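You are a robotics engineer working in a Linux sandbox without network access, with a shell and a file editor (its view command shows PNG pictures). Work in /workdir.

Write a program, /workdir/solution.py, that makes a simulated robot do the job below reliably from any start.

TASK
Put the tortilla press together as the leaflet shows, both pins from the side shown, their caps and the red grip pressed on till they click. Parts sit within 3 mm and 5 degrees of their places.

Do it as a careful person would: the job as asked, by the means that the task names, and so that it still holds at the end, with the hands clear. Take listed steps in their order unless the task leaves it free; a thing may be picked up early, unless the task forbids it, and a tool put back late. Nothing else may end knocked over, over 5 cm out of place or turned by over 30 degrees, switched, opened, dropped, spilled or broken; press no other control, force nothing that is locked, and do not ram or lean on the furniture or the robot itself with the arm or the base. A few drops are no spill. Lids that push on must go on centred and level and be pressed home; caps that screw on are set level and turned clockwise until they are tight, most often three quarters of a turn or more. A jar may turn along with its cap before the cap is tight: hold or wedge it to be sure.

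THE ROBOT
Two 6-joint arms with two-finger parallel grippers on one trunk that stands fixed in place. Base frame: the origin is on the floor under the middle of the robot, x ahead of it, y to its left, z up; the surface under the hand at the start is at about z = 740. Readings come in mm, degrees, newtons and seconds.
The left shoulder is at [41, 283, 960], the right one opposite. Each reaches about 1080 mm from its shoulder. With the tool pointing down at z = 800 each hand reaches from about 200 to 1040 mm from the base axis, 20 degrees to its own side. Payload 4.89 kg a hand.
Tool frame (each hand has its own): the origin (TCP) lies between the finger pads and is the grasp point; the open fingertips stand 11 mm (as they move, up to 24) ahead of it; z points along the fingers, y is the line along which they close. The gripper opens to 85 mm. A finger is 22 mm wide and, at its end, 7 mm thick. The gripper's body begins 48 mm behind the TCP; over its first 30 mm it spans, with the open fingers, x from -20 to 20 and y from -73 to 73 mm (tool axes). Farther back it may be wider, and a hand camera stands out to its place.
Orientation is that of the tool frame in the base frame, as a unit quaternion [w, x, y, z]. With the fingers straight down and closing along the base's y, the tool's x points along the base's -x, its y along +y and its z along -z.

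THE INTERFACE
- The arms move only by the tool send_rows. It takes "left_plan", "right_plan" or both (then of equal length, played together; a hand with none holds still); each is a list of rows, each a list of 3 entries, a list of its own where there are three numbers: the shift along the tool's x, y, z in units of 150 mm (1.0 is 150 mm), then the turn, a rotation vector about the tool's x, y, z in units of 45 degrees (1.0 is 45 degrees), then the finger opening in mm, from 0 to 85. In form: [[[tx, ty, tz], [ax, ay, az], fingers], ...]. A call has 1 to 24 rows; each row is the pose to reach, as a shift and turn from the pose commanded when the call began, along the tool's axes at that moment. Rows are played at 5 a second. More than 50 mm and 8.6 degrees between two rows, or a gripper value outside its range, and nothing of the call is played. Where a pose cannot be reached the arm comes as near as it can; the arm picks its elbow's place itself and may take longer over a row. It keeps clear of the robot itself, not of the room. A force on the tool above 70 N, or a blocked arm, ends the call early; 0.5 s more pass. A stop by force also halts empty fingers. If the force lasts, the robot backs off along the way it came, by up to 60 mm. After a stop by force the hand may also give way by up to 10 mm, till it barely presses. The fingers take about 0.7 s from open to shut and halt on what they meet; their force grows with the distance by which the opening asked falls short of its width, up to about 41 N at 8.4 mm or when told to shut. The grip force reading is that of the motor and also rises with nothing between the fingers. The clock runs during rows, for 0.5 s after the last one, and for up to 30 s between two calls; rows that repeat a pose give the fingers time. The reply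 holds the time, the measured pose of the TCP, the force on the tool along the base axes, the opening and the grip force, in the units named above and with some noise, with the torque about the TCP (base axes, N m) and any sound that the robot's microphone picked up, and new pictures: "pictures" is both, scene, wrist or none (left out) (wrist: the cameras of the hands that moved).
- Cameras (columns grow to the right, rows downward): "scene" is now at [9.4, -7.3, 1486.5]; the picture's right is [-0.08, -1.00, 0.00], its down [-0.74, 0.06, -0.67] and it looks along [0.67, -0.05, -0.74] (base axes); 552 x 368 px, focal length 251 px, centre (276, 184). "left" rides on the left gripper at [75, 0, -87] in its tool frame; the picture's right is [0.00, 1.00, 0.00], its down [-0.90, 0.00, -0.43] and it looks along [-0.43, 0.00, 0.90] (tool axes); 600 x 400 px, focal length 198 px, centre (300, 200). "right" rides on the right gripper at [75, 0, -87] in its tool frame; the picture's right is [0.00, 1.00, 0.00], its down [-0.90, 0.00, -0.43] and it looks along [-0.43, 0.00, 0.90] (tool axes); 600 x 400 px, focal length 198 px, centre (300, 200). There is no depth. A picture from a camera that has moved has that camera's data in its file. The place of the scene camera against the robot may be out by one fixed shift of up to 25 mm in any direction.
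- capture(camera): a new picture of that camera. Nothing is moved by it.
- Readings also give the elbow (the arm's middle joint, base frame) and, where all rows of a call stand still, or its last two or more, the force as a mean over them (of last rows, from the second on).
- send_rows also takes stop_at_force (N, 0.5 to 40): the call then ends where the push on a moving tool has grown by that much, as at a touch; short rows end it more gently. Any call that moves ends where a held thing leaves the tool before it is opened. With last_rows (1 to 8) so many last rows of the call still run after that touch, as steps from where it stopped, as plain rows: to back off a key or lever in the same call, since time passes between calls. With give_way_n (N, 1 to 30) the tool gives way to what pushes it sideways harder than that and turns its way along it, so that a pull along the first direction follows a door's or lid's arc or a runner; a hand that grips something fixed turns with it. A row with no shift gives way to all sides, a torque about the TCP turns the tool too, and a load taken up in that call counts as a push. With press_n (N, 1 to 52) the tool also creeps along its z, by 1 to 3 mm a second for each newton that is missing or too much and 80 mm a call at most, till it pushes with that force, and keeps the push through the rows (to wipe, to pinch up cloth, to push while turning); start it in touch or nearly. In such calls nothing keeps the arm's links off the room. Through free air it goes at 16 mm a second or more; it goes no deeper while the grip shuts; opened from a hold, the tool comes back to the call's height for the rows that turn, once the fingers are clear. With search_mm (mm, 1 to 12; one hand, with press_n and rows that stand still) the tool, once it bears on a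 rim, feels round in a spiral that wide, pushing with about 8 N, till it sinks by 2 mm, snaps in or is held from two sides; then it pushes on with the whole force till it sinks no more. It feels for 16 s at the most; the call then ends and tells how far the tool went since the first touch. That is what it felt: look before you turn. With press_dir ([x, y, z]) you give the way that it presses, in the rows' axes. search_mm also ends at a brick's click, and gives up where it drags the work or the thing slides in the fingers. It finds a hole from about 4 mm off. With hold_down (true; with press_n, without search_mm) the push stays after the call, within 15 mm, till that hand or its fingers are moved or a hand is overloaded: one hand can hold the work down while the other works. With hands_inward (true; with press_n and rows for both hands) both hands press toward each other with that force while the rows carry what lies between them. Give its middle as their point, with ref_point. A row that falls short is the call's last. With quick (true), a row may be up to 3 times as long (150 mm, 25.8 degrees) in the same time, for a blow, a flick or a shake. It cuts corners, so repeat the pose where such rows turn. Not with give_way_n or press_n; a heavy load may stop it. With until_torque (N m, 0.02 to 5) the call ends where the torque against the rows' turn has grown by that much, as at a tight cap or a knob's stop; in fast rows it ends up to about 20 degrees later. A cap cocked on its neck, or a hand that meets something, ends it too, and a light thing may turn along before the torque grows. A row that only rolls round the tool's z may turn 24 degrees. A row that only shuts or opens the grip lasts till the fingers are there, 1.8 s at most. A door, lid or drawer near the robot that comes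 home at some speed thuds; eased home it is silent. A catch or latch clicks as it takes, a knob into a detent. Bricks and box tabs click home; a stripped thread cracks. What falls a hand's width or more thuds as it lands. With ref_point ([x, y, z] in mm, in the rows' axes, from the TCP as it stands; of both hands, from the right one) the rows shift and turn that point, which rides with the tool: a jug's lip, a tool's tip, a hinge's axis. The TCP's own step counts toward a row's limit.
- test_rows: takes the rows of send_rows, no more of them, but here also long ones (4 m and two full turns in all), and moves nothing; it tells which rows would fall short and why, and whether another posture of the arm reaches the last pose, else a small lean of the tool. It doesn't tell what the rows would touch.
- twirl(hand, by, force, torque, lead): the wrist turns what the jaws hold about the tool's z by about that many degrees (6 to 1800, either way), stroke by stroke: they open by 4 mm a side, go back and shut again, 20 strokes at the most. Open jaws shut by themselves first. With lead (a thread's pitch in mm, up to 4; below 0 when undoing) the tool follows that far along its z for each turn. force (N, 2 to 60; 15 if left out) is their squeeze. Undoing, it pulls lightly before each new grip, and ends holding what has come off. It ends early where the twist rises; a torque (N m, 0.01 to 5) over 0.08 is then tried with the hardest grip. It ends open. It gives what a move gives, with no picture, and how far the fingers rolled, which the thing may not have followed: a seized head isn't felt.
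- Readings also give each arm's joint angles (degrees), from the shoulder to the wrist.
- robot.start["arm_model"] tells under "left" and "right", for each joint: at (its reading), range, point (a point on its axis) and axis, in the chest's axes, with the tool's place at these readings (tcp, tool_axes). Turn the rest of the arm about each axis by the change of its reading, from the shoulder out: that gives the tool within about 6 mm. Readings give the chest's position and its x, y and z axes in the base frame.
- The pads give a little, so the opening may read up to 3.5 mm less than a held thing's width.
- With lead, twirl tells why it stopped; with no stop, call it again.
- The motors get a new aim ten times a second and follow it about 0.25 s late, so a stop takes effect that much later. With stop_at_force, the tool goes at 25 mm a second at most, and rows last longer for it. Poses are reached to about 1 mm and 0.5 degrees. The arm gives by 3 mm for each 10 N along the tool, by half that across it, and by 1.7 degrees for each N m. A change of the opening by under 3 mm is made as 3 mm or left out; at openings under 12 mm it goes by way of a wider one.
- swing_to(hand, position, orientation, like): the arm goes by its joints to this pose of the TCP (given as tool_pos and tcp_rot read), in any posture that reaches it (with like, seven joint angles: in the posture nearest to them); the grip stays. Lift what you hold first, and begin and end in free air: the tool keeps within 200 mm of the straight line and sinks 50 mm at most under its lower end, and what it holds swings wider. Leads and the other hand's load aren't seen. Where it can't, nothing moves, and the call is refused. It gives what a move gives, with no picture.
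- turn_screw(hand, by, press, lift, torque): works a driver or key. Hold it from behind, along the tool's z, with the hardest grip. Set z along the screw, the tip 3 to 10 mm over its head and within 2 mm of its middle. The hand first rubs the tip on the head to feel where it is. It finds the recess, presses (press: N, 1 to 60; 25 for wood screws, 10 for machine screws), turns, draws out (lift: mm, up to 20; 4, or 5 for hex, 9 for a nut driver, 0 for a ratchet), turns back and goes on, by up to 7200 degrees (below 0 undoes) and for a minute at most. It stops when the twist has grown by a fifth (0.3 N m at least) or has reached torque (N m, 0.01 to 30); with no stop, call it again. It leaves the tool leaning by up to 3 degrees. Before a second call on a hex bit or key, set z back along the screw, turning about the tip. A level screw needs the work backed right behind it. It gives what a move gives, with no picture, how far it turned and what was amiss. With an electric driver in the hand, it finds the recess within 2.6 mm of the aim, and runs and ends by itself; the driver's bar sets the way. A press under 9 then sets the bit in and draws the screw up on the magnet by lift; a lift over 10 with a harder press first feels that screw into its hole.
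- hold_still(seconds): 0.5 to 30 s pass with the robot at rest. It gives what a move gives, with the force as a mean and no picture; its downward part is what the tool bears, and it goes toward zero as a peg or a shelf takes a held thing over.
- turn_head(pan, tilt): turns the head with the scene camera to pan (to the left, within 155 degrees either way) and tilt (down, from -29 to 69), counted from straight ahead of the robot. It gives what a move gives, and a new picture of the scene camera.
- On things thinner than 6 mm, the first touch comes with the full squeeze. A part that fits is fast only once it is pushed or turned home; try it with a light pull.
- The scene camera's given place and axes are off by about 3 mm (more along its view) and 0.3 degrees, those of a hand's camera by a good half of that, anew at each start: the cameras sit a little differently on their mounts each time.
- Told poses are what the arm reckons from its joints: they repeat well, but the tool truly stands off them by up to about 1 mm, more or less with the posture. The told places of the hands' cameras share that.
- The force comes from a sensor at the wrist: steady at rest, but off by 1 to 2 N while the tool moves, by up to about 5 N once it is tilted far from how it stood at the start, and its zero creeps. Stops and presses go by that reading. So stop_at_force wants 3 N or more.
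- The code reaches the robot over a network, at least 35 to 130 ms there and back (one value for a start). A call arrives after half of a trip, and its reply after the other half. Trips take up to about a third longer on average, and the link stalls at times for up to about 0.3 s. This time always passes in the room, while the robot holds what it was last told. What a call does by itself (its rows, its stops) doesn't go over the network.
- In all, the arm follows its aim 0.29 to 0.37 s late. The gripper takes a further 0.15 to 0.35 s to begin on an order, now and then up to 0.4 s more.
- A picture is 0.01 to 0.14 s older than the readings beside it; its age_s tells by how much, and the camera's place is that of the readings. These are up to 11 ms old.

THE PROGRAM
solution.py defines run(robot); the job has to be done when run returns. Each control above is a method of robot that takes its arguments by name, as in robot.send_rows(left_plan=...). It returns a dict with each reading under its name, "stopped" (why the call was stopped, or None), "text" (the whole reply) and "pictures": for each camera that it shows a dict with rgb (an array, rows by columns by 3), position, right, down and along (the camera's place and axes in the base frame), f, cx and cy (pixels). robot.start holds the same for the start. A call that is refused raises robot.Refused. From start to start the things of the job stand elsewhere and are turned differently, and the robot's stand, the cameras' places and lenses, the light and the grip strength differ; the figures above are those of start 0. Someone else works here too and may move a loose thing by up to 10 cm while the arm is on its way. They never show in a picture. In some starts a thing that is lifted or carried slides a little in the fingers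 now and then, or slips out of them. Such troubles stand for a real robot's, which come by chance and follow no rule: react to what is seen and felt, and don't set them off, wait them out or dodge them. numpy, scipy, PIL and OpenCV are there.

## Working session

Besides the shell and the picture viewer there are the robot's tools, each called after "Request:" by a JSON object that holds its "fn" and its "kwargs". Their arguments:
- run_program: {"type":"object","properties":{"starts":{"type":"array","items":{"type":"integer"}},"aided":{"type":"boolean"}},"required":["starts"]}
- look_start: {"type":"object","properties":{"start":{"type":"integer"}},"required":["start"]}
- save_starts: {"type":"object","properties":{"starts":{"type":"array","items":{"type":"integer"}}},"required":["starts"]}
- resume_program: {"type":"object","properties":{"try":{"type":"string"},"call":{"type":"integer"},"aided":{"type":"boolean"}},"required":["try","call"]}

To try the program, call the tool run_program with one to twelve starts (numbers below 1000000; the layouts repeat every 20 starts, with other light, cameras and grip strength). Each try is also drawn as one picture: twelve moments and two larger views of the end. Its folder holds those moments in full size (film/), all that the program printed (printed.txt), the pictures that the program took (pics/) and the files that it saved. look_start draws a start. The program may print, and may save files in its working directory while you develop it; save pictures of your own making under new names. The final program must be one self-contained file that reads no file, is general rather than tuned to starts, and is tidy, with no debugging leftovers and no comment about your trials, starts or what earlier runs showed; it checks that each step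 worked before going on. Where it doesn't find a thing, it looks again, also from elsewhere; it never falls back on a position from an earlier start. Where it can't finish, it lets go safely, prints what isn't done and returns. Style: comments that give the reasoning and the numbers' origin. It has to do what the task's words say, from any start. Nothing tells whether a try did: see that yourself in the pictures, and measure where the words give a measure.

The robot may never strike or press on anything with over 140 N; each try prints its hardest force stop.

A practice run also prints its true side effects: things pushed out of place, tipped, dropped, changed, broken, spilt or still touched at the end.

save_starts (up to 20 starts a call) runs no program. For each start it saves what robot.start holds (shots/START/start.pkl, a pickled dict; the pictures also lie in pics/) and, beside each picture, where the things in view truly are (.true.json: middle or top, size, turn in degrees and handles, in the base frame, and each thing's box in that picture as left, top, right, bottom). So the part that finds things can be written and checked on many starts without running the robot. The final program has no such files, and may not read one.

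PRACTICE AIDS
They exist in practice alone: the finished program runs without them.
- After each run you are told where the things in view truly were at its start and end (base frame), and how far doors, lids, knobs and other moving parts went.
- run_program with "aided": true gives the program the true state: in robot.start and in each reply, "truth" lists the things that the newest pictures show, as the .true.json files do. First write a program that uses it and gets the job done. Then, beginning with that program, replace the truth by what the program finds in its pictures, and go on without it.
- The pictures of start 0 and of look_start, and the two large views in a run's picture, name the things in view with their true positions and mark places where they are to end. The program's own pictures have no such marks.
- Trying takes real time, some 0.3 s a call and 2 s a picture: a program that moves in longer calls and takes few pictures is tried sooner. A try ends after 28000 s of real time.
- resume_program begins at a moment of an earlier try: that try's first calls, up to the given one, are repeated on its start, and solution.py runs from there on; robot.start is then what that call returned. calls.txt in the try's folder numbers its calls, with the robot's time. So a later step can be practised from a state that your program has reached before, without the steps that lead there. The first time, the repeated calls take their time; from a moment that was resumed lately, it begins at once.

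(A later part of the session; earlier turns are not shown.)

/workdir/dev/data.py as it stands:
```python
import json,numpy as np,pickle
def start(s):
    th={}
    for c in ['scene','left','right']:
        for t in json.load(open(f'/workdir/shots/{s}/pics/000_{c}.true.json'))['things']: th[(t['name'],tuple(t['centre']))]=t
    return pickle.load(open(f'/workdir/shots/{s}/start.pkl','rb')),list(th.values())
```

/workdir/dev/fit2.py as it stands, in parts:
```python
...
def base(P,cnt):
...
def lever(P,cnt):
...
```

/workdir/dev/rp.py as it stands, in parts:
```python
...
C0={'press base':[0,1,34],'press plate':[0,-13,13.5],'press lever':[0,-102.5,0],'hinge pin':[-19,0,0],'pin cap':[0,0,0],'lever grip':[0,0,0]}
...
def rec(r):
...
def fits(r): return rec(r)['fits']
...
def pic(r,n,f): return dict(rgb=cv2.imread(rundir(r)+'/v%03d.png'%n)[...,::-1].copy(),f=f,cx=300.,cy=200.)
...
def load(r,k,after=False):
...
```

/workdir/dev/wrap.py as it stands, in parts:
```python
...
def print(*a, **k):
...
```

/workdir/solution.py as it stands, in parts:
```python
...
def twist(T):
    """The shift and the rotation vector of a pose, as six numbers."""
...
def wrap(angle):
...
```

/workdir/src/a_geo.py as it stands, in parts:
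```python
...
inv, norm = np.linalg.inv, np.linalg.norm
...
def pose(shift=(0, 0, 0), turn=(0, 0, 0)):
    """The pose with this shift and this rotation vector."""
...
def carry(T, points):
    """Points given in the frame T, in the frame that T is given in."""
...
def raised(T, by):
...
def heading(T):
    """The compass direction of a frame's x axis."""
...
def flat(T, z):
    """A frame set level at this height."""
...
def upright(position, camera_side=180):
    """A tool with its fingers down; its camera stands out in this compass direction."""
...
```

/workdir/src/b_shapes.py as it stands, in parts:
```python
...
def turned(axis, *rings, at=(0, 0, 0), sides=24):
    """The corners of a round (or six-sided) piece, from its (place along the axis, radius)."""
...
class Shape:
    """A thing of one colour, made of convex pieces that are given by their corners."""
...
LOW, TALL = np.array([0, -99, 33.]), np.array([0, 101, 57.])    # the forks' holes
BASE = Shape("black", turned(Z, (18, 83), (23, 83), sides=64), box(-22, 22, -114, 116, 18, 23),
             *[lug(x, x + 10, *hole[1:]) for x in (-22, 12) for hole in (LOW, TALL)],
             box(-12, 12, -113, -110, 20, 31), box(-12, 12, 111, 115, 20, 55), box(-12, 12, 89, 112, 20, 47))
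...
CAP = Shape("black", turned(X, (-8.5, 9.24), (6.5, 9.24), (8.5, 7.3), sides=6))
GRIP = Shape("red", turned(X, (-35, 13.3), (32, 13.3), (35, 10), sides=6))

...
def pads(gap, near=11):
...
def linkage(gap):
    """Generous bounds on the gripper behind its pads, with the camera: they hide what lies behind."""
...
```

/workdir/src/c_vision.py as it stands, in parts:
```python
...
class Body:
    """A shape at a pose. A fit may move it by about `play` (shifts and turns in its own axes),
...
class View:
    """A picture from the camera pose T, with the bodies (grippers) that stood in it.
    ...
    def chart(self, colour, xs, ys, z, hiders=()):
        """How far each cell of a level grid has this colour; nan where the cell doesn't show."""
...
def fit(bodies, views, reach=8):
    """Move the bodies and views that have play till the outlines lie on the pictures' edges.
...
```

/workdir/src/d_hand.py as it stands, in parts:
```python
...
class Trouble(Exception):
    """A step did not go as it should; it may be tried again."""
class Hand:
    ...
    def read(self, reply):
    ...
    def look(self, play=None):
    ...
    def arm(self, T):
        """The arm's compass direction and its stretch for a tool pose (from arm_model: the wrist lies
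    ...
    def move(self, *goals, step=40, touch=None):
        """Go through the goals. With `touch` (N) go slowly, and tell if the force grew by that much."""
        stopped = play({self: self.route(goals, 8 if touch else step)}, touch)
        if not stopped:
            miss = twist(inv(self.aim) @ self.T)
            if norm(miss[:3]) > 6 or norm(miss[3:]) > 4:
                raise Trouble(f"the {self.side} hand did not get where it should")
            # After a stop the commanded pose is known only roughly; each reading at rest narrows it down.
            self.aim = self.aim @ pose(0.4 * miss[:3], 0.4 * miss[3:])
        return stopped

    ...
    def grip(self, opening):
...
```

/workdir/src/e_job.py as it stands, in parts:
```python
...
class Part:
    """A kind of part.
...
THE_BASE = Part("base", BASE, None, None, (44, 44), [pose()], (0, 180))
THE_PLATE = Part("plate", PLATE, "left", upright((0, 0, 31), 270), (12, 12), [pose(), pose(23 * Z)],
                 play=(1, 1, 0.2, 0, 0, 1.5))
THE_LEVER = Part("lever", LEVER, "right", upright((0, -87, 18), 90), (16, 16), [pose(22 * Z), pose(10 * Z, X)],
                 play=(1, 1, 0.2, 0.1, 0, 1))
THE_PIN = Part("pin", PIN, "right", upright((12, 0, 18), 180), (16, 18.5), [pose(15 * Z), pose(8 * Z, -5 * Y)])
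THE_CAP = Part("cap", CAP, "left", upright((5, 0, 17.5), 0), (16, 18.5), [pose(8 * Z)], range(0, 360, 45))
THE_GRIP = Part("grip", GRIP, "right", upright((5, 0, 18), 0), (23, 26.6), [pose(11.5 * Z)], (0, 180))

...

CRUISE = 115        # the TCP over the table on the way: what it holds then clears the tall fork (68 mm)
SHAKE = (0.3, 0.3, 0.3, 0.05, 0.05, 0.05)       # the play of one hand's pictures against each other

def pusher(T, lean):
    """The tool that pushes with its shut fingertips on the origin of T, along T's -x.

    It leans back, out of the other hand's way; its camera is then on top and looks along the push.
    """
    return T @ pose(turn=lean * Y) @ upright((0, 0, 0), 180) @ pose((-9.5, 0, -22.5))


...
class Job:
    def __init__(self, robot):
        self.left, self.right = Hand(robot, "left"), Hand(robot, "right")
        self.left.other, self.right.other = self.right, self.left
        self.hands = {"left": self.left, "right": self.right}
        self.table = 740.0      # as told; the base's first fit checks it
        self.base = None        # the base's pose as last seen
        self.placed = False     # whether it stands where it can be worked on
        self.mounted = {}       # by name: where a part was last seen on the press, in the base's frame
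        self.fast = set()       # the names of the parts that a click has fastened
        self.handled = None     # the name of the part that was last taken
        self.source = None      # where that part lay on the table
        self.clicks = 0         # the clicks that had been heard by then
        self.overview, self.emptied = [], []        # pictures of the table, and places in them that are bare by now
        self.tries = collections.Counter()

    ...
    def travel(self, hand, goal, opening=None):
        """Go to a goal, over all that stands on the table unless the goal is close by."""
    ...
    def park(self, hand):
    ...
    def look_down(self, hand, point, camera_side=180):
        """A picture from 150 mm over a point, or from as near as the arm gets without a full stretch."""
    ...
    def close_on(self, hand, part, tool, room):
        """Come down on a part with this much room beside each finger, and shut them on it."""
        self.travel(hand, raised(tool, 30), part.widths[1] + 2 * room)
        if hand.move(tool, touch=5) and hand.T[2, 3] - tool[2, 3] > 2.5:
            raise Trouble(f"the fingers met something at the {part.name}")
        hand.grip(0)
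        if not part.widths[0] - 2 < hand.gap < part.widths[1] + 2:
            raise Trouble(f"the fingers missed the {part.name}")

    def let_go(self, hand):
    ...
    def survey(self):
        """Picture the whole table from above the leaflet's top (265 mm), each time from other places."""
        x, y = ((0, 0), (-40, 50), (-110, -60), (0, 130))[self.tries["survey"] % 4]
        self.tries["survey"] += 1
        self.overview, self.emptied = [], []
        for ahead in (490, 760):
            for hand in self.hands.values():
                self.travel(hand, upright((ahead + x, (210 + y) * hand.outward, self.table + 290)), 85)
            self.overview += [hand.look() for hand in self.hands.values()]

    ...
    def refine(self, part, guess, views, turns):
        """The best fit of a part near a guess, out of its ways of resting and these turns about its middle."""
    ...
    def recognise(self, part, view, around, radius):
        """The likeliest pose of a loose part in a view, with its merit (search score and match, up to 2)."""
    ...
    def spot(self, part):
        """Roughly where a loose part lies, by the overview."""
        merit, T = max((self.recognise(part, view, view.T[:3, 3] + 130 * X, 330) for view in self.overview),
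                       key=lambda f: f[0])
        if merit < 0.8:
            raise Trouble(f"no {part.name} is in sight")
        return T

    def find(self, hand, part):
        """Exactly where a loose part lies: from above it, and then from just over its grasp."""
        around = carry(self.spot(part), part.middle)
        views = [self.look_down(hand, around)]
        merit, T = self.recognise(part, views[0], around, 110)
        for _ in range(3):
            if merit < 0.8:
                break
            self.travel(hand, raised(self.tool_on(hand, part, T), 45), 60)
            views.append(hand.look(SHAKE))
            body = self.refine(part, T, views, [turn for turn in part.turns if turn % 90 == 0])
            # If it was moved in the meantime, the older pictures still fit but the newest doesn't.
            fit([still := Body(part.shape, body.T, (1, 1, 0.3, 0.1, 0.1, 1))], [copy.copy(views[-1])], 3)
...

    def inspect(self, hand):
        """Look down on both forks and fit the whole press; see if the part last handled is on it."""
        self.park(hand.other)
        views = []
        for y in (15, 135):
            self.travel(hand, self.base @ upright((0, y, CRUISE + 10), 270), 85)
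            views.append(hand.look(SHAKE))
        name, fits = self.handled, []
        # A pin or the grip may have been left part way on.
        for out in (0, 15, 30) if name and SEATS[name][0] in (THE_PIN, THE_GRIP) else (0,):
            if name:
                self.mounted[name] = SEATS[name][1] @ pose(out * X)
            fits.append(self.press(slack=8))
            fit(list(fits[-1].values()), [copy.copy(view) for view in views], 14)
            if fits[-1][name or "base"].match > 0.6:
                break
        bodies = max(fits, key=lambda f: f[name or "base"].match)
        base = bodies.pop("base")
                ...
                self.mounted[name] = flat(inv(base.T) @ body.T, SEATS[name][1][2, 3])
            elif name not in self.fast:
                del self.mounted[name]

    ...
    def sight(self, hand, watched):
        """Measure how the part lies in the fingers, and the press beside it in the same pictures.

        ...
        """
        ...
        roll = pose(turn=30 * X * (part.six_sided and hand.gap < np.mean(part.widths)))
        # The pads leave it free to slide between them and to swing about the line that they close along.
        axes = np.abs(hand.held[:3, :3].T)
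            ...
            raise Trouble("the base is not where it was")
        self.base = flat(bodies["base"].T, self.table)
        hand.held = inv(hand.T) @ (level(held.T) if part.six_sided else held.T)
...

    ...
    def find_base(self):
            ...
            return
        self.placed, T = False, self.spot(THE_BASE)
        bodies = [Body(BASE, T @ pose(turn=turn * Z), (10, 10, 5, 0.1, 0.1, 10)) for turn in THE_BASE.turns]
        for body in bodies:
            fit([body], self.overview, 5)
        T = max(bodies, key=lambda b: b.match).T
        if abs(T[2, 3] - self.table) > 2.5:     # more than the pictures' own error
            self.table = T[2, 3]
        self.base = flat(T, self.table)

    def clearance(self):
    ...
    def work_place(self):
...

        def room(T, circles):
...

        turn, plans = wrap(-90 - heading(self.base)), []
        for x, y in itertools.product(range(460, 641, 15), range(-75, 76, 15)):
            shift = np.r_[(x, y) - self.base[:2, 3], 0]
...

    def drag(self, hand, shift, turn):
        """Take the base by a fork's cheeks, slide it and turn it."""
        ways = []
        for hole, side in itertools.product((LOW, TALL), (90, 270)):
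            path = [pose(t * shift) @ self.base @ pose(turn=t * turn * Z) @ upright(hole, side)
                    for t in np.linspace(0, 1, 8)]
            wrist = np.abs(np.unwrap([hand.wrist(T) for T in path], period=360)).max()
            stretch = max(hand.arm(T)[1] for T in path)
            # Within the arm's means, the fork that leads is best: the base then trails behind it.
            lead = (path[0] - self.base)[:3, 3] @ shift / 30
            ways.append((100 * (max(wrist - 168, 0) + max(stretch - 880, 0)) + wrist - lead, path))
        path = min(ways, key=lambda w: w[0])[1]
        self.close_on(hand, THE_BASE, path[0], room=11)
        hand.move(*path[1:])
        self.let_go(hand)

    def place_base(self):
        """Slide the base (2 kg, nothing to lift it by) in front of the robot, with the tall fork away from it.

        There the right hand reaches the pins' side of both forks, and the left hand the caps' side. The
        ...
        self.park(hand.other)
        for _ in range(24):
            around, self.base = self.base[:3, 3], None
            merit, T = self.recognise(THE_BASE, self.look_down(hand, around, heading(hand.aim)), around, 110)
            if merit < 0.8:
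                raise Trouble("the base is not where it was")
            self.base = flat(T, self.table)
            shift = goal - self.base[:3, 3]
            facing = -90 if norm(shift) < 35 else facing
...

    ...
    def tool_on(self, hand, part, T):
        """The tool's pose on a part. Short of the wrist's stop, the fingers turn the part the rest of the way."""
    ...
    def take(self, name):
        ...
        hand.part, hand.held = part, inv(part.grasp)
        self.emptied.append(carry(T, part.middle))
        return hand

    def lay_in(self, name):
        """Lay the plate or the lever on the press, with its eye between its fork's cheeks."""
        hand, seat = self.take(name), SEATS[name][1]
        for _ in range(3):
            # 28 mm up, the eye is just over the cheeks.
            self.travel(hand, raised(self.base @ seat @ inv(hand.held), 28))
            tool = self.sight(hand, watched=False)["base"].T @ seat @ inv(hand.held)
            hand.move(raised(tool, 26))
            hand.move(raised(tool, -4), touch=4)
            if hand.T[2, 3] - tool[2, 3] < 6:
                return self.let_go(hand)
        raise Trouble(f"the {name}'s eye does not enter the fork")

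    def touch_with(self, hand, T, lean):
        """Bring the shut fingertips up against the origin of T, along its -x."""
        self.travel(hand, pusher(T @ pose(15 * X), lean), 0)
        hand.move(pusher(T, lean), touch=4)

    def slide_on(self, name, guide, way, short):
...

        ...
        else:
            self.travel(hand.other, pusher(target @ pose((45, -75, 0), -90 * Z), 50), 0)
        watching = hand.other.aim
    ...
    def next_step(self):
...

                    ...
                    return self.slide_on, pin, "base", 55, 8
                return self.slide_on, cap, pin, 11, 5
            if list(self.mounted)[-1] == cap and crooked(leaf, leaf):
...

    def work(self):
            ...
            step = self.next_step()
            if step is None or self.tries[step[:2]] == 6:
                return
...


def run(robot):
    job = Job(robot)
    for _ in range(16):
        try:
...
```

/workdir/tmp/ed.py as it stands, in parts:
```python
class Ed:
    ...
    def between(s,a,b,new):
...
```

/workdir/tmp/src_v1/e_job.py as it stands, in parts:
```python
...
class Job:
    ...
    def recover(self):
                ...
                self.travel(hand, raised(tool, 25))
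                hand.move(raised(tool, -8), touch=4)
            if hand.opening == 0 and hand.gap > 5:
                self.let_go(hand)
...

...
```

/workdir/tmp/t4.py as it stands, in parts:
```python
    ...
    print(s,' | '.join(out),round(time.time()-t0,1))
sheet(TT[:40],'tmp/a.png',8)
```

```bash
cd /workdir && cat dev/vt.py | head -12; sed -i '1s|.*|exec(open("/workdir/dev/vt.py").read()); exec(open("/workdir/src/d_hand.py").read()); exec(open("/workdir/src/e_job.py").read()); exec(open("/workdir/dev/rp.py").read())|' tmp/inhand.py && python tmp/inhand.py
```

```text
import sys,pickle,json,glob
sys.path.insert(0,'/workdir/dev')
from data import start
for f in('a_geo','b_shapes','c_vision'): exec(compile(open(f'/workdir/src/{f}.py').read(),f,'exec'))
np.set_printoptions(precision=2,suppress=True,linewidth=170)
def told(p):
    T=np.eye(4);T[:3,:3]=Rotation.from_matrix(np.stack([p['right'],p['down'],p['along']],1)).as_matrix();T[:3,3]=p['position'];return T
def toolpose(r,side):
    q=r[side+'_tcp_rot'];T=pose(r[side+'_tool_pos']);T[:3,:3]=Rotation.from_quat(q[1:]+q[:1]).as_matrix();return T
def draw(view,bodies,crop=None,sc=4,size=None,gam=.5,chan=None):
    im=(np.clip(view.light*[.16,.17,.09]*1.5,0,1)**(gam*.8)*255).astype('u1') if chan is None else np.dstack([(view.colours[chan]*255).astype('u1')]*3)
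    pts=[]
press plate 18
19.26:63 true x  0.8 z  7.7 tilt   1 | meas x -0.0 z  6.5 pitch  -1.1 m0.91
19.26:65 true x  0.4 z  6.9 tilt   1 | meas x  0.1 z  6.4 pitch  -0.4 m0.90
hinge pin 39
17.7:213 true x  0.1 z  8.2 tilt 105 | meas x -1.1 z  5.0 pitch  -8.2 m0.86
19.26:87 true x  0.6 z 10.1 tilt 107 | meas x -0.3 z  9.6 pitch -17.2 m0.80
19.28:249 true x  1.3 z  1.8 tilt  92 | meas x -0.5 z  2.2 pitch  -2.9 m0.70
19.28:254 true x  0.5 z  0.2 tilt  93 | meas x -0.0 z -0.1 pitch  -6.2 m0.81
19.28:256 true x  1.0 z  0.0 tilt  89 | meas x -0.3 z  0.1 pitch  -6.2 m0.78
19.28:277 true x  1.8 z  1.7 tilt  95 | meas x  1.1 z  1.7 pitch  -6.9 m0.79
19.28:279 true x  2.1 z  1.9 tilt  90 | meas x  1.0 z  2.1 pitch  -7.6 m0.74
19.32:197 true x  1.6 z -0.1 tilt  90 | meas x -0.4 z  1.0 pitch  -0.1 m0.85
19.34:80 true x -0.4 z  8.4 tilt 102 | meas x -0.6 z  8.2 pitch -11.6 m0.81
19.35:160 true x  2.4 z -0.3 tilt  90 | meas x -0.3 z  0.7 pitch   0.1 m0.91
19.37:80 true x -1.2 z 10.4 tilt 110 | meas x -1.5 z 10.4 pitch -20.4 m0.88
19.39:82 true x  2.5 z -1.8 tilt  90 | meas x  0.3 z -0.3 pitch  -0.4 m0.85
19.39:243 true x  2.8 z -1.8 tilt  90 | meas x  0.2 z  0.5 pitch  -0.1 m0.86
pin cap 34
19.26:143 true x  0.2 z  0.3 tilt  90 | meas x -0.6 z  1.4 pitch  13.6 m0.44
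19.28:154 true x  0.3 z -3.8 tilt  91 | meas x -1.3 z -3.2 pitch  -8.1 m0.57
19.30:167 true x -0.3 z -2.0 tilt  88 | meas x -0.7 z -1.4 pitch  -7.0 m0.55
19.33:125 true x -0.5 z -2.1 tilt  91 | meas x -0.8 z -1.9 pitch  -7.4 m0.53
19.36:163 true x  1.4 z -0.2 tilt  90 | meas x -0.5 z  0.4 pitch   2.0 m0.52
19.39:186 true x  2.6 z -1.1 tilt  90 | meas x -0.4 z  1.6 pitch   1.2 m0.51
19.39:323 true x  1.8 z -1.1 tilt  91 | meas x  0.3 z  0.6 pitch  13.9 m0.62
19.39:412 true x  2.4 z -1.0 tilt  90 | meas x  0.0 z -0.0 pitch   1.2 m0.64
press lever 20
17.1:184 true x  0.6 z -0.4 tilt  90 | meas x -1.0 z -2.4 pitch   0.1 m0.70
17.2:143 true x  0.8 z  0.5 tilt  90 | meas x -2.7 z  4.7 pitch   3.0 m0.72
17.9:134 true x  0.1 z  2.1 tilt  90 | meas x -2.8 z  1.3 pitch   0.6 m0.70
19.28:201 true x -0.7 z -0.7 tilt  90 | meas x  2.0 z  6.3 pitch   0.1 m0.39
19.30:180 true x  0.8 z  1.0 tilt  90 | meas x -0.5 z -1.8 pitch  -0.1 m0.74
19.31:146 true x  0.6 z  4.6 tilt  90 | meas x  0.9 z -7.2 pitch -29.4 m0.92
19.31:148 true x  1.6 z -2.0 tilt  96 | meas x  7.2 z-13.7 pitch -31.7 m0.72
19.31:150 true x  2.1 z -3.2 tilt  95 | meas x  7.5 z-16.1 pitch -34.0 m0.80
19.32:183 true x -0.5 z -0.1 tilt  90 | meas x -1.0 z  3.2 pitch   3.2 m0.66
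19.33:142 true x  1.0 z  0.2 tilt  90 | meas x  0.2 z -2.4 pitch  -0.8 m0.76
19.34:208 true x  1.1 z  0.3 tilt  90 | meas x  0.1 z  6.8 pitch   4.3 m0.80
19.35:140 true x -1.4 z  2.3 tilt  90 | meas x  0.1 z  4.5 pitch   2.4 m0.75
19.37:151 true x  0.4 z -0.5 tilt  90 | meas x -0.5 z -2.3 pitch   0.2 m0.82
19.38:159 true x  1.0 z  5.8 tilt  90 | meas x  0.1 z  5.6 pitch   1.6 m0.84
19.39:219 true x  0.4 z -2.0 tilt  89 | meas x  0.9 z  3.3 pitch   2.7 m0.67
lever grip 21
19.35:213 true x  2.4 z  0.4 tilt  90 | meas x  0.4 z  0.1 pitch  -1.1 m0.89
19.37:220 true x  0.1 z -0.6 tilt  90 | meas x  0.0 z  1.3 pitch  -0.5 m0.83
19.39:431 true x  2.2 z -2.6 tilt  90 | meas x  0.1 z  0.1 pitch  -1.1 m0.81
```

```bash
cd /workdir && for s in 019_start39 019_start30 017_start1 019_start32; do echo "--- $s"; grep -n -B7 -A9 "in sight" runs/$s/log.txt | cut -c1-170 | grep -v "fit .* inspect\|off " | head -24; done
```

```text
--- 019_start39
157-  feel ... 6(2 1 -3)  3(5 -1 -1)  1(10 -1 -1)  1(9 -1 -1)  1(9 -1 -1)  1(9 -1 -1)  short 3.2 aside [ 0.9  3.2 -1.3]
158-   673s #327 let_go l [560.3 -33.5 812. ] F [-0.2 -0.3 -0.3] gap 30.0  
161-== ('slide_on', "lever's cap") 686s #333 cpu 52
162-  recognise 21 0.66 cap 0.00 e [-437.6 -111.7   -2.8] -170.5 t90
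163-  recognise 22 0.68 cap 0.00 e [-437.6 -485.6   -2.8] -169.0 t90
164:Looking again: no cap is in sight.
167-== ('slide_on', "lever's cap") 722s #351 cpu 59
168-  recognise 63 1.50 cap 0.00 e [ 3.9 -0.5 -2.8] -86.7 t90
169-  recognise 64 1.61 cap 0.00 e [ 5.8  2.5 -2.8] 83.1 t90
170-  recognise 65 1.60 cap 0.00 e [ 2.3 -0.5 -2.8] 85.1 t90
171-  recognise 66 1.57 cap 0.00 e [ 1.7  0.6 -2.8] -87.2 t90
172-  recognise 69 1.59 cap 0.00 e [ 2.2  0.4 -2.8] 89.8 t90
173-  refine 406 [69, 70] cap 0.64 e [-1.3  1.8 -2.7] 91.9 t90 [64 48 63 50]
--- 019_start30
9-   29s #17 close_on r [ 753.7 -122.1  797.1] F [0.4 0.2 0. ] gap 65.9  
10-   31s #18 close_on r [ 753.7 -122.1  797. ] F [ 0.8  0.4 -0.1] gap 44.1  
11-   36s #20 let_go r [ 706.5 -102.5  795.3] F [ 0.8  0.  -0.1] gap 57.3  
12-  recognise 8 1.54 base 0.00 e [-0.1  0.5  0.1] -0.2 t0
13-   44s #25 close_on r [ 713.1 -101.7  797.1] F [0.3 0.3 0.2] gap 65.9  
14-   47s #26 close_on r [ 713.2 -101.9  797.3] F [0.2 0.1 0.3] gap 0.0  
15-Looking again: the fingers missed the base.
16:Looking again: no base is in sight.
17-  recognise 16 1.45 base 0.00 e [-0.8  0.1  0. ] 0.0 t0
18-  fit 18 find_base [13, 14, 15, 16] base 0.77 e [ 1.9  0.8 -2.4] -0.0 t0
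19-  fit 19 find_base [13, 14, 15, 16] base 0.69 e [ 2.6  1.  -1.7] 179.9 t0
20-  work place [535.  30. 740.] from [898.9 -63.1 740. ] 97.97352392284567
21-  recognise 17 1.58 base 0.00 e [0.4 0.3 0.1] -0.0 t0
22-   97s #55 close_on r [798.2 -78.1 796.8] F [-0.2  0.   0.1] gap 66.3  
23-   99s #56 close_on r [798.1 -77.7 796.9] F [-0.7  0.2  0.7] gap 44.1  
24-   103s #58 let_go r [745.8 -65.9 794.9] F [ 0.   0.1 -0.4] gap 56.9  
25-  recognise 18 1.58 base 0.00 e [-0.4  0.7  0.1] 0.1 t0
--- 017_start1
179-   716s #357 press_home l [630.4  47.7 804.7] F [-5.  19.1  2. ] gap 0.0 r [644.3 -78.7 804.9] F [  2.9 -20.7   1.5] gap 0.0  
180-   717s #358 press_home l [630.2  47.5 804.9] F [-4.7 23.5  2.5] gap 0.0 r [644.7 -78.4 805.5] F [  2.8 -24.5   1.6] gap 0.0  
181-   718s #359 press_home l [630.2  47.1 804.9] F [-6.6 27.2  2.6] gap 0.0 r [644.6 -78.1 805.4] F [  2.4 -27.4   1.7] gap 0.0  ['heard: snap']
182-   720s #360 press_home l [628.6  55.2 803.4] F [-1.8  1.2  0.1] gap 0.0 r [644.6 -86.2 804.5] F [ 1.6 -1.2  1. ] gap 0.0  
185-== ('slide_on', 'grip') 733s #365 cpu 48
186:Looking again: no grip is in sight.
189-== ('slide_on', 'grip') 760s #383 cpu 49
190-  recognise 72 1.71 grip 0.00 e [-2.3 -0.8 -0.5] 0.1 t90
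191-  recognise 74 1.82 grip 0.00 e [-0.8 -0.7 -0.5] 0.1 t90
192-  recognise 77 1.89 grip 0.00 e [-0.2  0.7 -0.5] -0.1 t90
193-  refine 268 [77, 78] grip 0.99 e [-0.2  0.7 -0.6] 0.1 t90 [98 91]
194-  fit 270 find [78] grip 0.99 e [-0.1  0.8 -0.7] 0.2 t90
195-   776s #390 close_on r [ 827.2 -321.5  769. ] F [0.3 0.7 0. ] gap 42.6  
--- 019_start32
200-   805s #397 close_on r [518.3 -65.3 815.2] F [ 0.2 -0.2  0.5] gap 15.9  
201-   807s #398 let_go r [518.5 -64.8 815.2] F [-0.1 -0.2  0.5] gap 28.1  
206-== ('slide_on', 'grip') 817s #404 cpu 52
207:Looking again: no grip is in sight.
212-== ('slide_on', 'grip') 845s #422 cpu 54
213-  recognise 80 1.70 grip 0.00 e [ 4.2 -0.6 -0.5] 179.6 t90
214-  recognise 82 1.79 grip 0.00 e [ 2.8 -0.8 -0.5] 179.6 t90
215-  recognise 85 1.85 grip 0.00 e [ 0.8 -0.3 -0.5] -0.3 t90
216-  refine 293 [85, 86] grip 0.99 e [ 0.8 -0.3 -0.5] -0.4 t90 [98 89]
--
254-   1023s #504 recover r [ 833.  -374.   769.7] F [0.3 0.2 1.3] gap 25.2 TOUCH 
255-   1024s #505 let_go r [ 833.  -374.   769.7] F [ 0.  -0.1  0. ] gap 38.0  
260-== ('slide_on', 'grip') 1050s #521 cpu 67
261:Looking again: no grip is in sight.
266-== ('slide_on', 'grip') 1078s #539 cpu 70
267-Not done: grip.
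```

```bash
cd /workdir && cat > tmp/cover.py <<'E'
exec(open("/workdir/dev/vt.py").read()); exec(open("/workdir/dev/rp.py").read())
M=np.eye(4); M[:3,:3]=Rotation.from_matrix(np.array([[0,1,0],[-.9,0,-.43],[-.43,0,.9]]).T).as_matrix(); M[:3,3]=(75,0,-87)
P=pic('19.26',70,198)
xs,ys=np.arange(200,1050,5.),np.arange(-550,550,5.)
def cov(rows,y,gap,side=180):
    n=np.zeros((len(xs),len(ys)))
    for x in rows:
        Ts=[upright((x,s*y,1030),180+s*(side-180)) for s in (1,-1)]
        G=[Body(Shape('black',*pads(gap),*linkage(gap)),T) for T in Ts]
        for T in Ts:
            v=View(P,T@M,G); c=~np.isnan(v.chart('any',xs,ys,748))
            c&=(np.abs(xs-v.T[0,3]-130)<330)[:,None]&(np.abs(ys-v.T[1,3])<330)[None]
            n+=c
    im=cv2.applyColorMap(np.uint8(n*60),cv2.COLORMAP_VIRIDIS); im[n==0]=(0,0,200)
    for x in (400,600,800,1000): im[(x-200)//5,::3]=255
    for yy in (-400,-200,0,200,400): im[::3,(yy+550)//5]=255
    im=cv2.resize(im[::-1,::-1],None,fx=2,fy=2,interpolation=0); cv2.putText(im,str((rows,y,gap,side)),(4,330),0,.45,(255,255,255)); return im
I=[cov((490,760),210,85),cov((490,800),210,85),cov((490,800),210,0),cov((490,850),180,85),cov((490,850),260,0),cov((470,800),150,0)]
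cv2.imwrite('tmp/a.png',np.vstack([np.hstack(I[:3]),np.hstack(I[3:])]))
E
python tmp/cover.py; python - <<'E'
import json,glob,numpy as np,collections
R=collections.defaultdict(list)
for f in glob.glob('/workdir/shots/*/pics/*scene.true.json'):
    d=json.load(open(f)); d=d if isinstance(d,list) else d.get('things',d)
    for t in d: R[t['name']].append(t.get('centre') or t.get('middle'))
for k,v in R.items():
    v=np.array(v,float); print(k,len(v),v.min(0),v.max(0))
E
```

```text
press base 20 [ 578. -119.  774.] [853.  80. 774.]
press plate 20 [497. 122. 753.] [769. 309. 753.]
press lever 20 [ 457. -374.  762.] [ 671. -199.  762.]
hinge pin 40 [ 636. -325.  755.] [920. -45. 755.]
lever grip 20 [ 593. -470.  752.] [ 921. -221.  752.]
pin cap 40 [490. 241. 748.] [890. 472. 748.]
narrow drying board 20 [ 453. -381.  747.] [ 672. -205.  747.]
pin rest 19 [ 659. -320.  746.] [862. -60. 746.]
instruction leaflet 13 [848. 104. 873.] [1028.  419.  873.]
```

View /workdir/tmp/a.png

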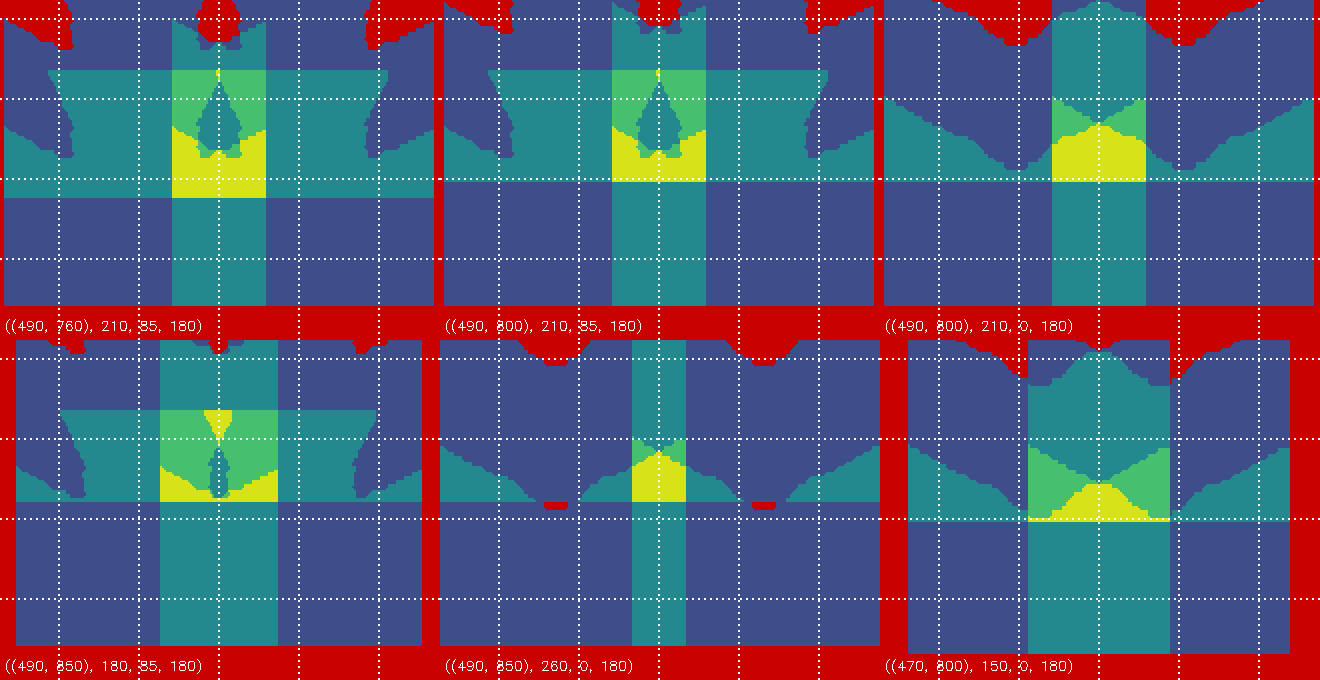

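```bash
cd /workdir && cat tmp/ed.py; cp -r src tmp/src_v19; python - <<'E'
import re,glob,collections
m=collections.defaultdict(list); sb=[]
for f in glob.glob('/workdir/runs/01[79]_*/log.txt'):
    for l in open(f):
        if ' inspect ' in l:
            for i,(n,v) in enumerate(re.findall(r'(\w+) (\d\.\d\d) e',l)): m[i,n].append(float(v))
        if ' sight ' in l and 'sight [' in l:
            v=re.findall(r'(\w+) (\d\.\d\d) e',l); sb.append((max(float(x[1]) for x in v[1:]),v[0][0]))
for k,v in sorted(m.items()): print(k,len(v),sorted(x for x in v if x>0.001)[:8], sum(x<=.001 for x in v))
print(sorted(sb)[:10])
E
```

```text
class Ed:
    def __init__(s,p): s.p='/workdir/src/'+p; s.s=open(s.p).read()
    def __call__(s,a,b):
        assert s.s.count(a)==1,(s.s.count(a),a); s.s=s.s.replace(a,b); open(s.p,'w').write(s.s)
    def between(s,a,b,new):
        assert s.s.count(a)==1,(s.s.count(a),a); i=s.s.index(a); j=s.s.index(b,i+1) if b else len(s.s); s.s=s.s[:i]+new+s.s[j:]; open(s.p,'w').write(s.s)
(0, 'base') 275 [0.04, 0.04, 0.04, 0.45, 0.45, 0.45, 0.47, 0.47] 9
(1, 'plate') 259 [0.01, 0.01, 0.01, 0.83, 0.83, 0.86, 0.86, 0.86] 0
(2, 'pin') 243 [0.12, 0.14, 0.14, 0.36, 0.48, 0.49, 0.54, 0.6] 12
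(3, 'cap') 224 [0.17, 0.42, 0.5, 0.51, 0.58, 0.61, 0.62, 0.63] 13
(4, 'lever') 185 [0.01, 0.01, 0.01, 0.02, 0.03, 0.05, 0.06, 0.07] 2
(5, 'pin') 163 [0.03, 0.03, 0.03, 0.03, 0.03, 0.71, 0.71, 0.74] 28
(6, 'cap') 126 [0.01, 0.01, 0.01, 0.01, 0.02, 0.71, 0.72, 0.72] 14
(7, 'grip') 88 [0.01, 0.01, 0.03, 0.13, 0.14, 0.19, 0.94, 0.94] 57
[(0.57, 'pin'), (0.6, 'pin'), (0.61, 'pin'), (0.61, 'pin'), (0.62, 'pin'), (0.62, 'pin'), (0.63, 'pin'), (0.63, 'pin'), (0.64, 'pin'), (0.65, 'pin')]
```

```bash
cd /workdir && python - <<'E'
exec(open('/workdir/tmp/ed.py').read())
e=Ed('d_hand.py')
e('''                raise Trouble(f"the {self.side} hand did not get where it should")''',
'''                self.aim = self.T       # a pose that is out of reach does not become the commanded one
                raise Trouble(f"the {self.side} hand did not get where it should")''')

e=Ed('b_shapes.py')
e('''GRIP = Shape("red",''','''CAP_ON_END = Shape("black", turned(Z, (1, 9.24), (16, 9.24), sides=6), turned(Z, (0, 7.3), (17, 7.3), sides=6))
GRIP = Shape("red",''')

e=Ed('e_job.py')
e.s=e.s.replace('self.table','TABLE')
e('''        TABLE = 740.0      # as told; the base's first fit checks it\n''','')
e('''CRUISE = 115 ''','''TABLE = 740         # the table's height, as the task tells it
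CRUISE = 115 ''')
e('''THE_GRIP = Part(''','''THE_CAP_ON_END = Part("cap", CAP_ON_END, "left", upright((0, -5, 26), 270), (16, 18.5), [pose()], (0, 20, 40))
THE_GRIP = Part(''')
e('''        self.overview, self.emptied = [], []        # pictures''','''        self.strays = []        # where parts were found too near the press for the fingers
        self.overview, self.emptied = [], []        # pictures''')
e('''        if hand.move(tool, touch=5) and hand.T[2, 3] - tool[2, 3] > 2.5:''',
'''        # A touch up to 12 mm early may be the board that the part has come to lie on.
        if hand.move(tool, touch=5) and hand.T[2, 3] - tool[2, 3] > 12:''')
e('''        x, y = ((0, 0), (-40, 50), (-110, -60), (0, 130))[self.tries["survey"] % 4]''','''        x, y = ((0, 0), (-20, 60), (10, -40))[self.tries["survey"] % 3]''')
e('for ahead in (490, 760):','for ahead in (490, 830):')
e('''            if merit < 0.8:
                break
            self.travel(hand, raised(self.tool_on(hand, part, T), 45), 60)
            views.append(hand.look(SHAKE))
            body = self.refine(part, T, views, [turn for turn in part.turns if turn % 90 == 0])
''','''            if merit < 0.8:
                break
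            tool = self.tool_on(hand, part, T)
            if T[2, 3] < TABLE + 20 and elbow_room(self.base, tool[:3, 3]) < 35:
                self.placed = False
                self.strays.append(tool[:3, 3])
                raise Trouble(f"the {part.name} lies too near the press")
            self.travel(hand, raised(tool, 45), 60)
            views.append(hand.look(SHAKE))
            body = self.refine(part, T, views, [turn for turn in part.turns if turn % 90 == 0])
            if part is THE_CAP:
                standing = self.refine(THE_CAP_ON_END, pose(T[:3, 3]), views, THE_CAP_ON_END.turns)
                if standing.match > body.match:
                    self.tip_over(hand, standing.T[:3, 3])
                    raise Trouble("the cap stood on its end")
''')
e('''    def inspect(self, hand):''','''    def tip_over(self, hand, place):
        """Set a standing cap down at a slant of 62 degrees; it falls onto its side from 47 on."""
        self.close_on(hand, THE_CAP_ON_END, pose(place) @ THE_CAP_ON_END.grasp, room=8)
        slanted = pose(place + 8.5 * Z, -62 * X) @ pose(-8.5 * Z) @ THE_CAP_ON_END.grasp
        hand.move(raised(hand.aim, 50), raised(slanted, 50))
        hand.move(slanted, touch=3)
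        self.let_go(hand)

    def inspect(self, hand):''')
e('''            elif name not in self.fast:
                del self.mounted[name]''','''            elif name not in self.fast or body.match < 0.2:
                del self.mounted[name]
                self.fast.discard(name)''')
e.between('''        # The pads leave it free to slide between them''','''        self.base = flat(bodies["base"].T''',
'''        # The pads leave it free to slide between them. Only a pin is held so far from its centre of mass
        # that it may also swing about the line that they close along.
        axes, swings = np.abs(hand.held[:3, :3].T), (0, -15, -30, 15) if part is THE_PIN else (0,)
        play = np.r_[axes @ (4, 0.4, 4 if watched else 2), axes @ (8 if watched else 0.5, 1 + 9 * any(swings), 0.8)]
        fixed = [Body(b.shape, b.T) for b in bodies.values()]
        tries = []
        for x, z, swing in [(0, 0, swing) for swing in swings] + [(0, 6, 0), (0, -6, 0), (-7, 0, 0), (7, 0, 0)]:
            slid = pose((x, 0, 18 + z), swing * Y) @ pose(-18 * Z)
            tries.append(Body(part.shape, hand.T @ slid @ hand.held @ roll, play))
            fit([tries[-1], *fixed], [copy.copy(view) for view in views])
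            if tries[-1].match > 0.7:
                break
        held = max(tries, key=lambda b: b.match + 0.1 * (b is tries[0]))
        fit([held, *bodies.values()], views, 5)
        if held.match < 0.3:
            raise Trouble(f"the {part.name} does not lie in the fingers as it should")
        if max(body.match for body in bodies.values()) < 0.3:
            raise Trouble("the base is not where it was")
''')
e('''        self.placed, T = False, self.spot(THE_BASE)
        bodies = [Body(BASE, T @ pose(turn=turn * Z), (10, 10, 5, 0.1, 0.1, 10)) for turn in THE_BASE.turns]
        for body in bodies:
            fit([body], self.overview, 5)
        T = max(bodies, key=lambda b: b.match).T
        if abs(T[2, 3] - TABLE) > 2.5:     # more than the pictures' own error
            TABLE = T[2, 3]
        self.base = flat(T, TABLE)
''','''        self.placed = False
        self.base = flat(self.spot(THE_BASE), TABLE)
''')
e('range(460, 641, 15), range(-75, 76, 15)','range(475, 641, 15), range(-105, 106, 15)')
e('''            work = room(pose((x, y, TABLE), -90 * Z), np.vstack([body, lanes]))
            plans.append((min(slide, spin, work, 30) + min(work, 60) / 5 - np.hypot(x - 540, y) / 30, x, y))''',
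'''            there = pose((x, y, TABLE), -90 * Z)
            work = room(there, np.vstack([body, lanes]))
            crowding = sum(max(60 - elbow_room(there, stray), 0) for stray in self.strays[-1:])
            merit = min(slide, spin, work, 30) + min(work, 60) / 5 - np.hypot(x - 540, y) / 30 - 3 * crowding
            plans.append((merit, x, y))''')
e.between('''    def drag(self, hand, shift, turn):''','''    def place_base(self):''','''    def drag(self, hand, shift, turn):
        """Slide the base and turn it, by the cheeks of a fork that has no pin yet, or else by the lever."""
        holds = [(THE_BASE, hole) for hole, pin in ((LOW, "plate's pin"), (TALL, "lever's pin"))
                 if pin not in self.mounted] or [(THE_LEVER, TALL + (0, -35, 18))]
        ways = []
        for (part, point), side in itertools.product(holds, (90, 270)):
            path = [pose(t * shift) @ self.base @ pose(turn=t * turn * Z) @ upright(point, side)
                    for t in np.linspace(0, 1, 8)]
            wrist = np.abs(np.unwrap([hand.wrist(T) for T in path], period=360)).max()
            stretch = max(hand.arm(T)[1] for T in path)
            # Within the arm's means, the fork that leads is best: the base then trails behind it.
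            lead = (path[0] - self.base)[:3, 3] @ shift / 30
            ways.append((100 * (max(wrist - 168, 0) + max(stretch - 880, 0)) + wrist - lead, part, path))
        _, part, path = min(ways, key=lambda w: w[0])
        self.close_on(hand, part, path[0], room=11)
        hand.move(*path[1:])
        self.let_go(hand)

''')
e('''            around, self.base = self.base[:3, 3], None
            merit, T = self.recognise(THE_BASE, self.look_down(hand, around, heading(hand.aim)), around, 110)
            if merit < 0.8:
                raise Trouble("the base is not where it was")
            self.base = flat(T, TABLE)
''','''            if self.mounted:
                self.inspect(hand)
            else:
                around, self.base = self.base[:3, 3], None
                merit, T = self.recognise(THE_BASE, self.look_down(hand, around, heading(hand.aim)), around, 110)
                if merit < 0.8:
                    raise Trouble("the base is not where it was")
                self.base = flat(T, TABLE)
''')
e('''        self.emptied.append(carry(T, part.middle))
        return hand
''','''        self.emptied.append(carry(T, part.middle))
        # The lever's bar is 16 mm wide and 14 mm high: the gap tells if it has fallen onto its side.
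        return self.hand_over(hand) if part is THE_LEVER and hand.gap < 15 else hand

    def hand_over(self, giver):
        """Give the lever a quarter roll: the other hand takes it by its other faces, 50 mm nearer its eye."""
        taker, grasp = giver.other, pose(50 * Y) @ THE_LEVER.grasp
        meeting = pose((640, 0, TABLE + 200), -90 * Z)
        tool = meeting @ pose(turn=45 * giver.outward * Y) @ grasp
        self.travel(giver, meeting @ pose(turn=45 * taker.outward * Y) @ THE_LEVER.grasp)
        self.travel(taker, tool @ pose(-60 * Z), 36)
        taker.move(tool, touch=5)
        taker.grip(0)
        if taker.gap < 15:
            raise Trouble("the other hand missed the lever")
        taker.part, taker.held = THE_LEVER, inv(grasp)
        giver.grip(36)
        giver.move(giver.aim @ pose(-60 * Z))
        self.park(giver)
        return taker
''')
e('''            hand.move(raised(tool, -4), touch=4)
            if hand.T[2, 3] - tool[2, 3] < 6:''','''            hand.move(raised(tool, -8), touch=4)
            if hand.T[2, 3] - tool[2, 3] < 12:      # on top of a cheek it would be 21''')
e('pose((45, -75, 0), -90 * Z)','pose((10, -75, 0), -90 * Z)')
e('return self.slide_on, cap, pin, 11, 5','return self.slide_on, cap, pin, 11, 3')
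e('self.tries[step[:2]] == 6','self.tries[step[:2]] == 8')
e('for _ in range(16):','for _ in range(24):')
e('''def pusher(T, lean):''','''def elbow_room(base, point):
    """How far a point lies outside the disc and the circles round the forks; those are widened by the pins,
    and the tall one's also by the spread of the fingers' links at its height."""
    local = carry(inv(base), point)[:2]
    return min(norm(local - middle[:2]) - radius for middle, radius in ((0 * Z, 83), (LOW, 45), (TALL, 65)))


def pusher(T, lean):''')
E
sed -n 1,60p src/e_job.py
```

```text
# ------------------------------------------------------------------ the parts

class Part:
    """A kind of part.

    grasp:  the tool's pose on it, in its frame; `side` tells the hand, and `widths` the finger gaps on it.
    rests:  how it may lie, over the table and but for a turn about the vertical.
    turns:  the turns about the vertical that a rough look can't tell apart.
    play:   how far it may shift and turn on its seat.
    """

    def __init__(self, name, shape, side, grasp, widths, rests, turns=(0,), play=(2, 1, 0.6, 15, 1.5, 1.5)):
        self.name, self.shape, self.side, self.grasp = name, shape, side, grasp
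        self.widths, self.rests, self.turns, self.play = widths, rests, turns, play
        self.six_sided = widths[0] != widths[1]     # it may be held across its flats or its corners
        corners, along = np.vstack(shape.pieces), X if self.six_sided else Y
        self.middle = (corners.min(0) + corners.max(0)) / 2
        self.ends = np.array([corners.min(0) * along, corners.max(0) * along])


# With the TCP 18 mm over a part's axis the fingertips end 6 mm under it, clear of what it lies on.
# The pin is held well back on its head, so that the fingers don't meet the fork before it is home.
# The lever lies on its board (22 mm) and the pins on their rest (15 mm), or else on the table.
THE_BASE = Part("base", BASE, None, None, (44, 44), [pose()], (0, 180))
THE_PLATE = Part("plate", PLATE, "left", upright((0, 0, 31), 270), (12, 12), [pose(), pose(23 * Z)],
                 play=(1, 1, 0.2, 0, 0, 1.5))
THE_LEVER = Part("lever", LEVER, "right", upright((0, -87, 18), 90), (16, 16), [pose(22 * Z), pose(10 * Z, X)],
                 play=(1, 1, 0.2, 0.1, 0, 1))
THE_PIN = Part("pin", PIN, "right", upright((12, 0, 18), 180), (16, 18.5), [pose(15 * Z), pose(8 * Z, -5 * Y)])
THE_CAP = Part("cap", CAP, "left", upright((5, 0, 17.5), 0), (16, 18.5), [pose(8 * Z)], range(0, 360, 45))
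THE_CAP_ON_END = Part("cap", CAP_ON_END, "left", upright((0, -5, 26), 270), (16, 18.5), [pose()], (0, 20, 40))
THE_GRIP = Part("grip", GRIP, "right", upright((5, 0, 18), 0), (23, 26.6), [pose(11.5 * Z)], (0, 180))

# In the leaflet's order: each part with its seat in the base's frame.
SEATS = {"plate": (THE_PLATE, pose(23 * Z)),
         "plate's pin": (THE_PIN, pose(LOW + 22 * X)),
         "plate's cap": (THE_CAP, pose(LOW - 31 * X, 180 * Z)),
         "lever": (THE_LEVER, pose(TALL)),
         "lever's pin": (THE_PIN, pose(TALL + 22 * X)),
         "lever's cap": (THE_CAP, pose(TALL - 31 * X, 180 * Z)),
         "grip": (THE_GRIP, pose(TALL - 200 * Y, -90 * Z))}

TABLE = 740         # the table's height, as the task tells it
CRUISE = 115        # the TCP over the table on the way: what it holds then clears the tall fork (68 mm)
SHAKE = (0.3, 0.3, 0.3, 0.05, 0.05, 0.05)       # the play of one hand's pictures against each other


def elbow_room(base, point):
    """How far a point lies outside the disc and the circles round the forks; those are widened by the pins,
    and the tall one's also by the spread of the fingers' links at its height."""
    local = carry(inv(base), point)[:2]
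    return min(norm(local - middle[:2]) - radius for middle, radius in ((0 * Z, 83), (LOW, 45), (TALL, 65)))


def pusher(T, lean):
    """The tool that pushes with its shut fingertips on the origin of T, along T's -x.

    It leans back, out of the other hand's way; its camera is then on top and looks along the push.
    """
    return T @ pose(turn=lean * Y) @ upright((0, 0, 0), 180) @ pose((-9.5, 0, -22.5))
```

```bash
cd /workdir && python - <<'E'
exec(open('/workdir/tmp/ed.py').read())
e=Ed('e_job.py')
e('''        meeting = pose((640, 0, TABLE + 200), -90 * Z)
        tool = meeting @ pose(turn=45 * giver.outward * Y) @ grasp
        self.travel(giver, meeting @ pose(turn=45 * taker.outward * Y) @ THE_LEVER.grasp)
''','''        meeting = pose((490, 0, TABLE + 200), 90 * Z)
        tool = meeting @ pose(turn=45 * taker.outward * Y) @ grasp
        self.travel(giver, meeting @ pose(turn=45 * giver.outward * Y) @ THE_LEVER.grasp)
''')
E
cat > dev/drops.py <<'E'

# ---- development only: open the fingers on the way, to practise picking dropped parts up again
_rng = [None]; _dropped = {}; _play0 = play; _jobs = []
_ji = Job.__init__
def _jinit(s, robot):
    _ji(s, robot); _jobs.append(s); _rng[0] = np.random.default_rng(int(robot.start['pictures']['left']['rgb'].sum()))
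Job.__init__ = _jinit
def play(paths, touch=None):
    hand, path = next(iter(paths.items())); name = _jobs[0].handled
    if hand.part and len(path) > 8 and name not in _dropped:
        _dropped[name] = _rng[0].random() < _P.get(hand.part.name, .6)
        if _dropped[name]:
            k = int(_rng[0].integers(1, len(path) - 1))
            _play0({hand: path[:k]}); hand.opening, hand.part = hand.gap + 14, None
            _play0({hand: path[k:k + 4]}); print('  DROP', name, 'row', k, 'of', len(path), hand.T[:3, 3])
            hand.grip(0)
            raise Trouble('[test] dropped the ' + name)
    return _play0(paths, touch)
_P = {}
E
cat > build.sh <<'E'
#!/bin/bash
cd /workdir
cat src/*.py > solution.py
[ "$1" = final ] || cat dev/wrap.py >> solution.py
[ "$1" = drops ] && cat dev/drops.py >> solution.py
python -m py_compile solution.py && wc -l solution.py
E
cat > tmp/resight.py <<'E'
exec(open("/workdir/dev/vt.py").read()); exec(open("/workdir/src/d_hand.py").read()); exec(open("/workdir/src/e_job.py").read()); exec(open("/workdir/dev/rp.py").read())
import types,re
P={'press plate':THE_PLATE,'press lever':THE_LEVER,'hinge pin':THE_PIN,'pin cap':THE_CAP,'lever grip':THE_GRIP}
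out=collections.defaultdict(list)
for d in sorted(glob.glob('/workdir/runs/%s_*'%sys.argv[1])):
    r='%d.%s'%(int(d.split('/')[-1][:3]),d.split('start')[1])
    F=fits(r); V=rec(r)['views']; gaps=[float(x) for x in re.findall(r'slid .* gap (\S+)',open(d+'/log.txt').read())]
    for k,e in enumerate(F):
        if e['who'][0]=='sight' and e['reach']==5 and e['bodies'][0][0] in sys.argv[2]:
            name=e['bodies'][0][0]; part=P[name]; n=e['views'][0][0]
            bodies,views=load(r,k)
            T=V[n][3][0][1]; pd=V[n][3][0][0][1][0]; gap=2*np.abs(pd[:,1]).min()
            hand=types.SimpleNamespace(T=T,part=part,held=inv(part.grasp),gap=gap,look=lambda:views[0],other=types.SimpleNamespace(look=lambda p:views[1]))
            job=Job.__new__(Job); job.press=lambda:{('base' if i==0 else i):b for i,b in enumerate(bodies[1:])}
            try: job.sight(hand,len(views)>1)
            except Trouble as t: print(r,k,t); continue
            B=T@hand.held; c=carry(B,C0[name]); ts=[t for t in V[n][5] if t['name']==name]
            if not ts: continue
            t=min(ts,key=lambda t:norm(c-t['centre']))
            nom=carry(inv(part.grasp),C0[name]); tr=carry(inv(T),t['centre'])-nom; me=carry(inv(T),c)-nom
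            sl=twist(hand.held@part.grasp)
            out[name].append((me-tr,'%s:%d true x%5.1f z%5.1f tilt%4d | meas x%5.1f z%5.1f pitch %5.1f'%(r,k,tr[0],tr[2],t['tilt'],me[0],me[2],sl[4])))
for n,l in out.items():
    E=np.array([x[0] for x in l]); print(n,len(l),'mean',E.mean(0),'sd',E.std(0)); print(*[x[1] for x in l if np.abs(x[0]-E.mean(0)).max()>2],sep='\n')
E
python tmp/resight.py 019 "pin cap,press lever" & python tmp/resight.py 019 "press plate,lever grip,hinge pin"; wait
```

```text
19.31 148 the lever does not lie in the fingers as it should
19.31 150 the lever does not lie in the fingers as it should
pin cap 26 mean [-1.05 -0.02  0.59] sd [0.64 0.48 0.6 ]
19.39:186 true x  2.6 z -1.1 tilt  90 | meas x -0.4 z  1.6 pitch   0.0
press lever 13 mean [-0.3   0.46 -0.49] sd [1.23 0.35 2.73]
19.28:201 true x -0.7 z -0.7 tilt  90 | meas x  2.0 z  6.1 pitch   0.0
19.30:180 true x  0.8 z  1.0 tilt  90 | meas x -0.6 z -1.7 pitch  -0.0
19.31:216 true x -0.2 z -3.2 tilt  92 | meas x -2.0 z -7.3 pitch   1.1
19.39:219 true x  0.4 z -2.0 tilt  89 | meas x  0.9 z  0.8 pitch   1.3
press plate 14 mean [-0.7   0.01 -0.5 ] sd [0.39 0.4  0.66]

hinge pin 31 mean [-1.22  0.09  0.36] sd [0.72 0.41 0.73]
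19.39:243 true x  2.8 z -1.8 tilt  90 | meas x  0.2 z  0.5 pitch  -0.1
lever grip 18 mean [-0.66 -0.08  0.58] sd [0.47 0.24 0.64]
```

```bash
cd /workdir && ./build.sh drops
```

```text
1172 solution.py
```

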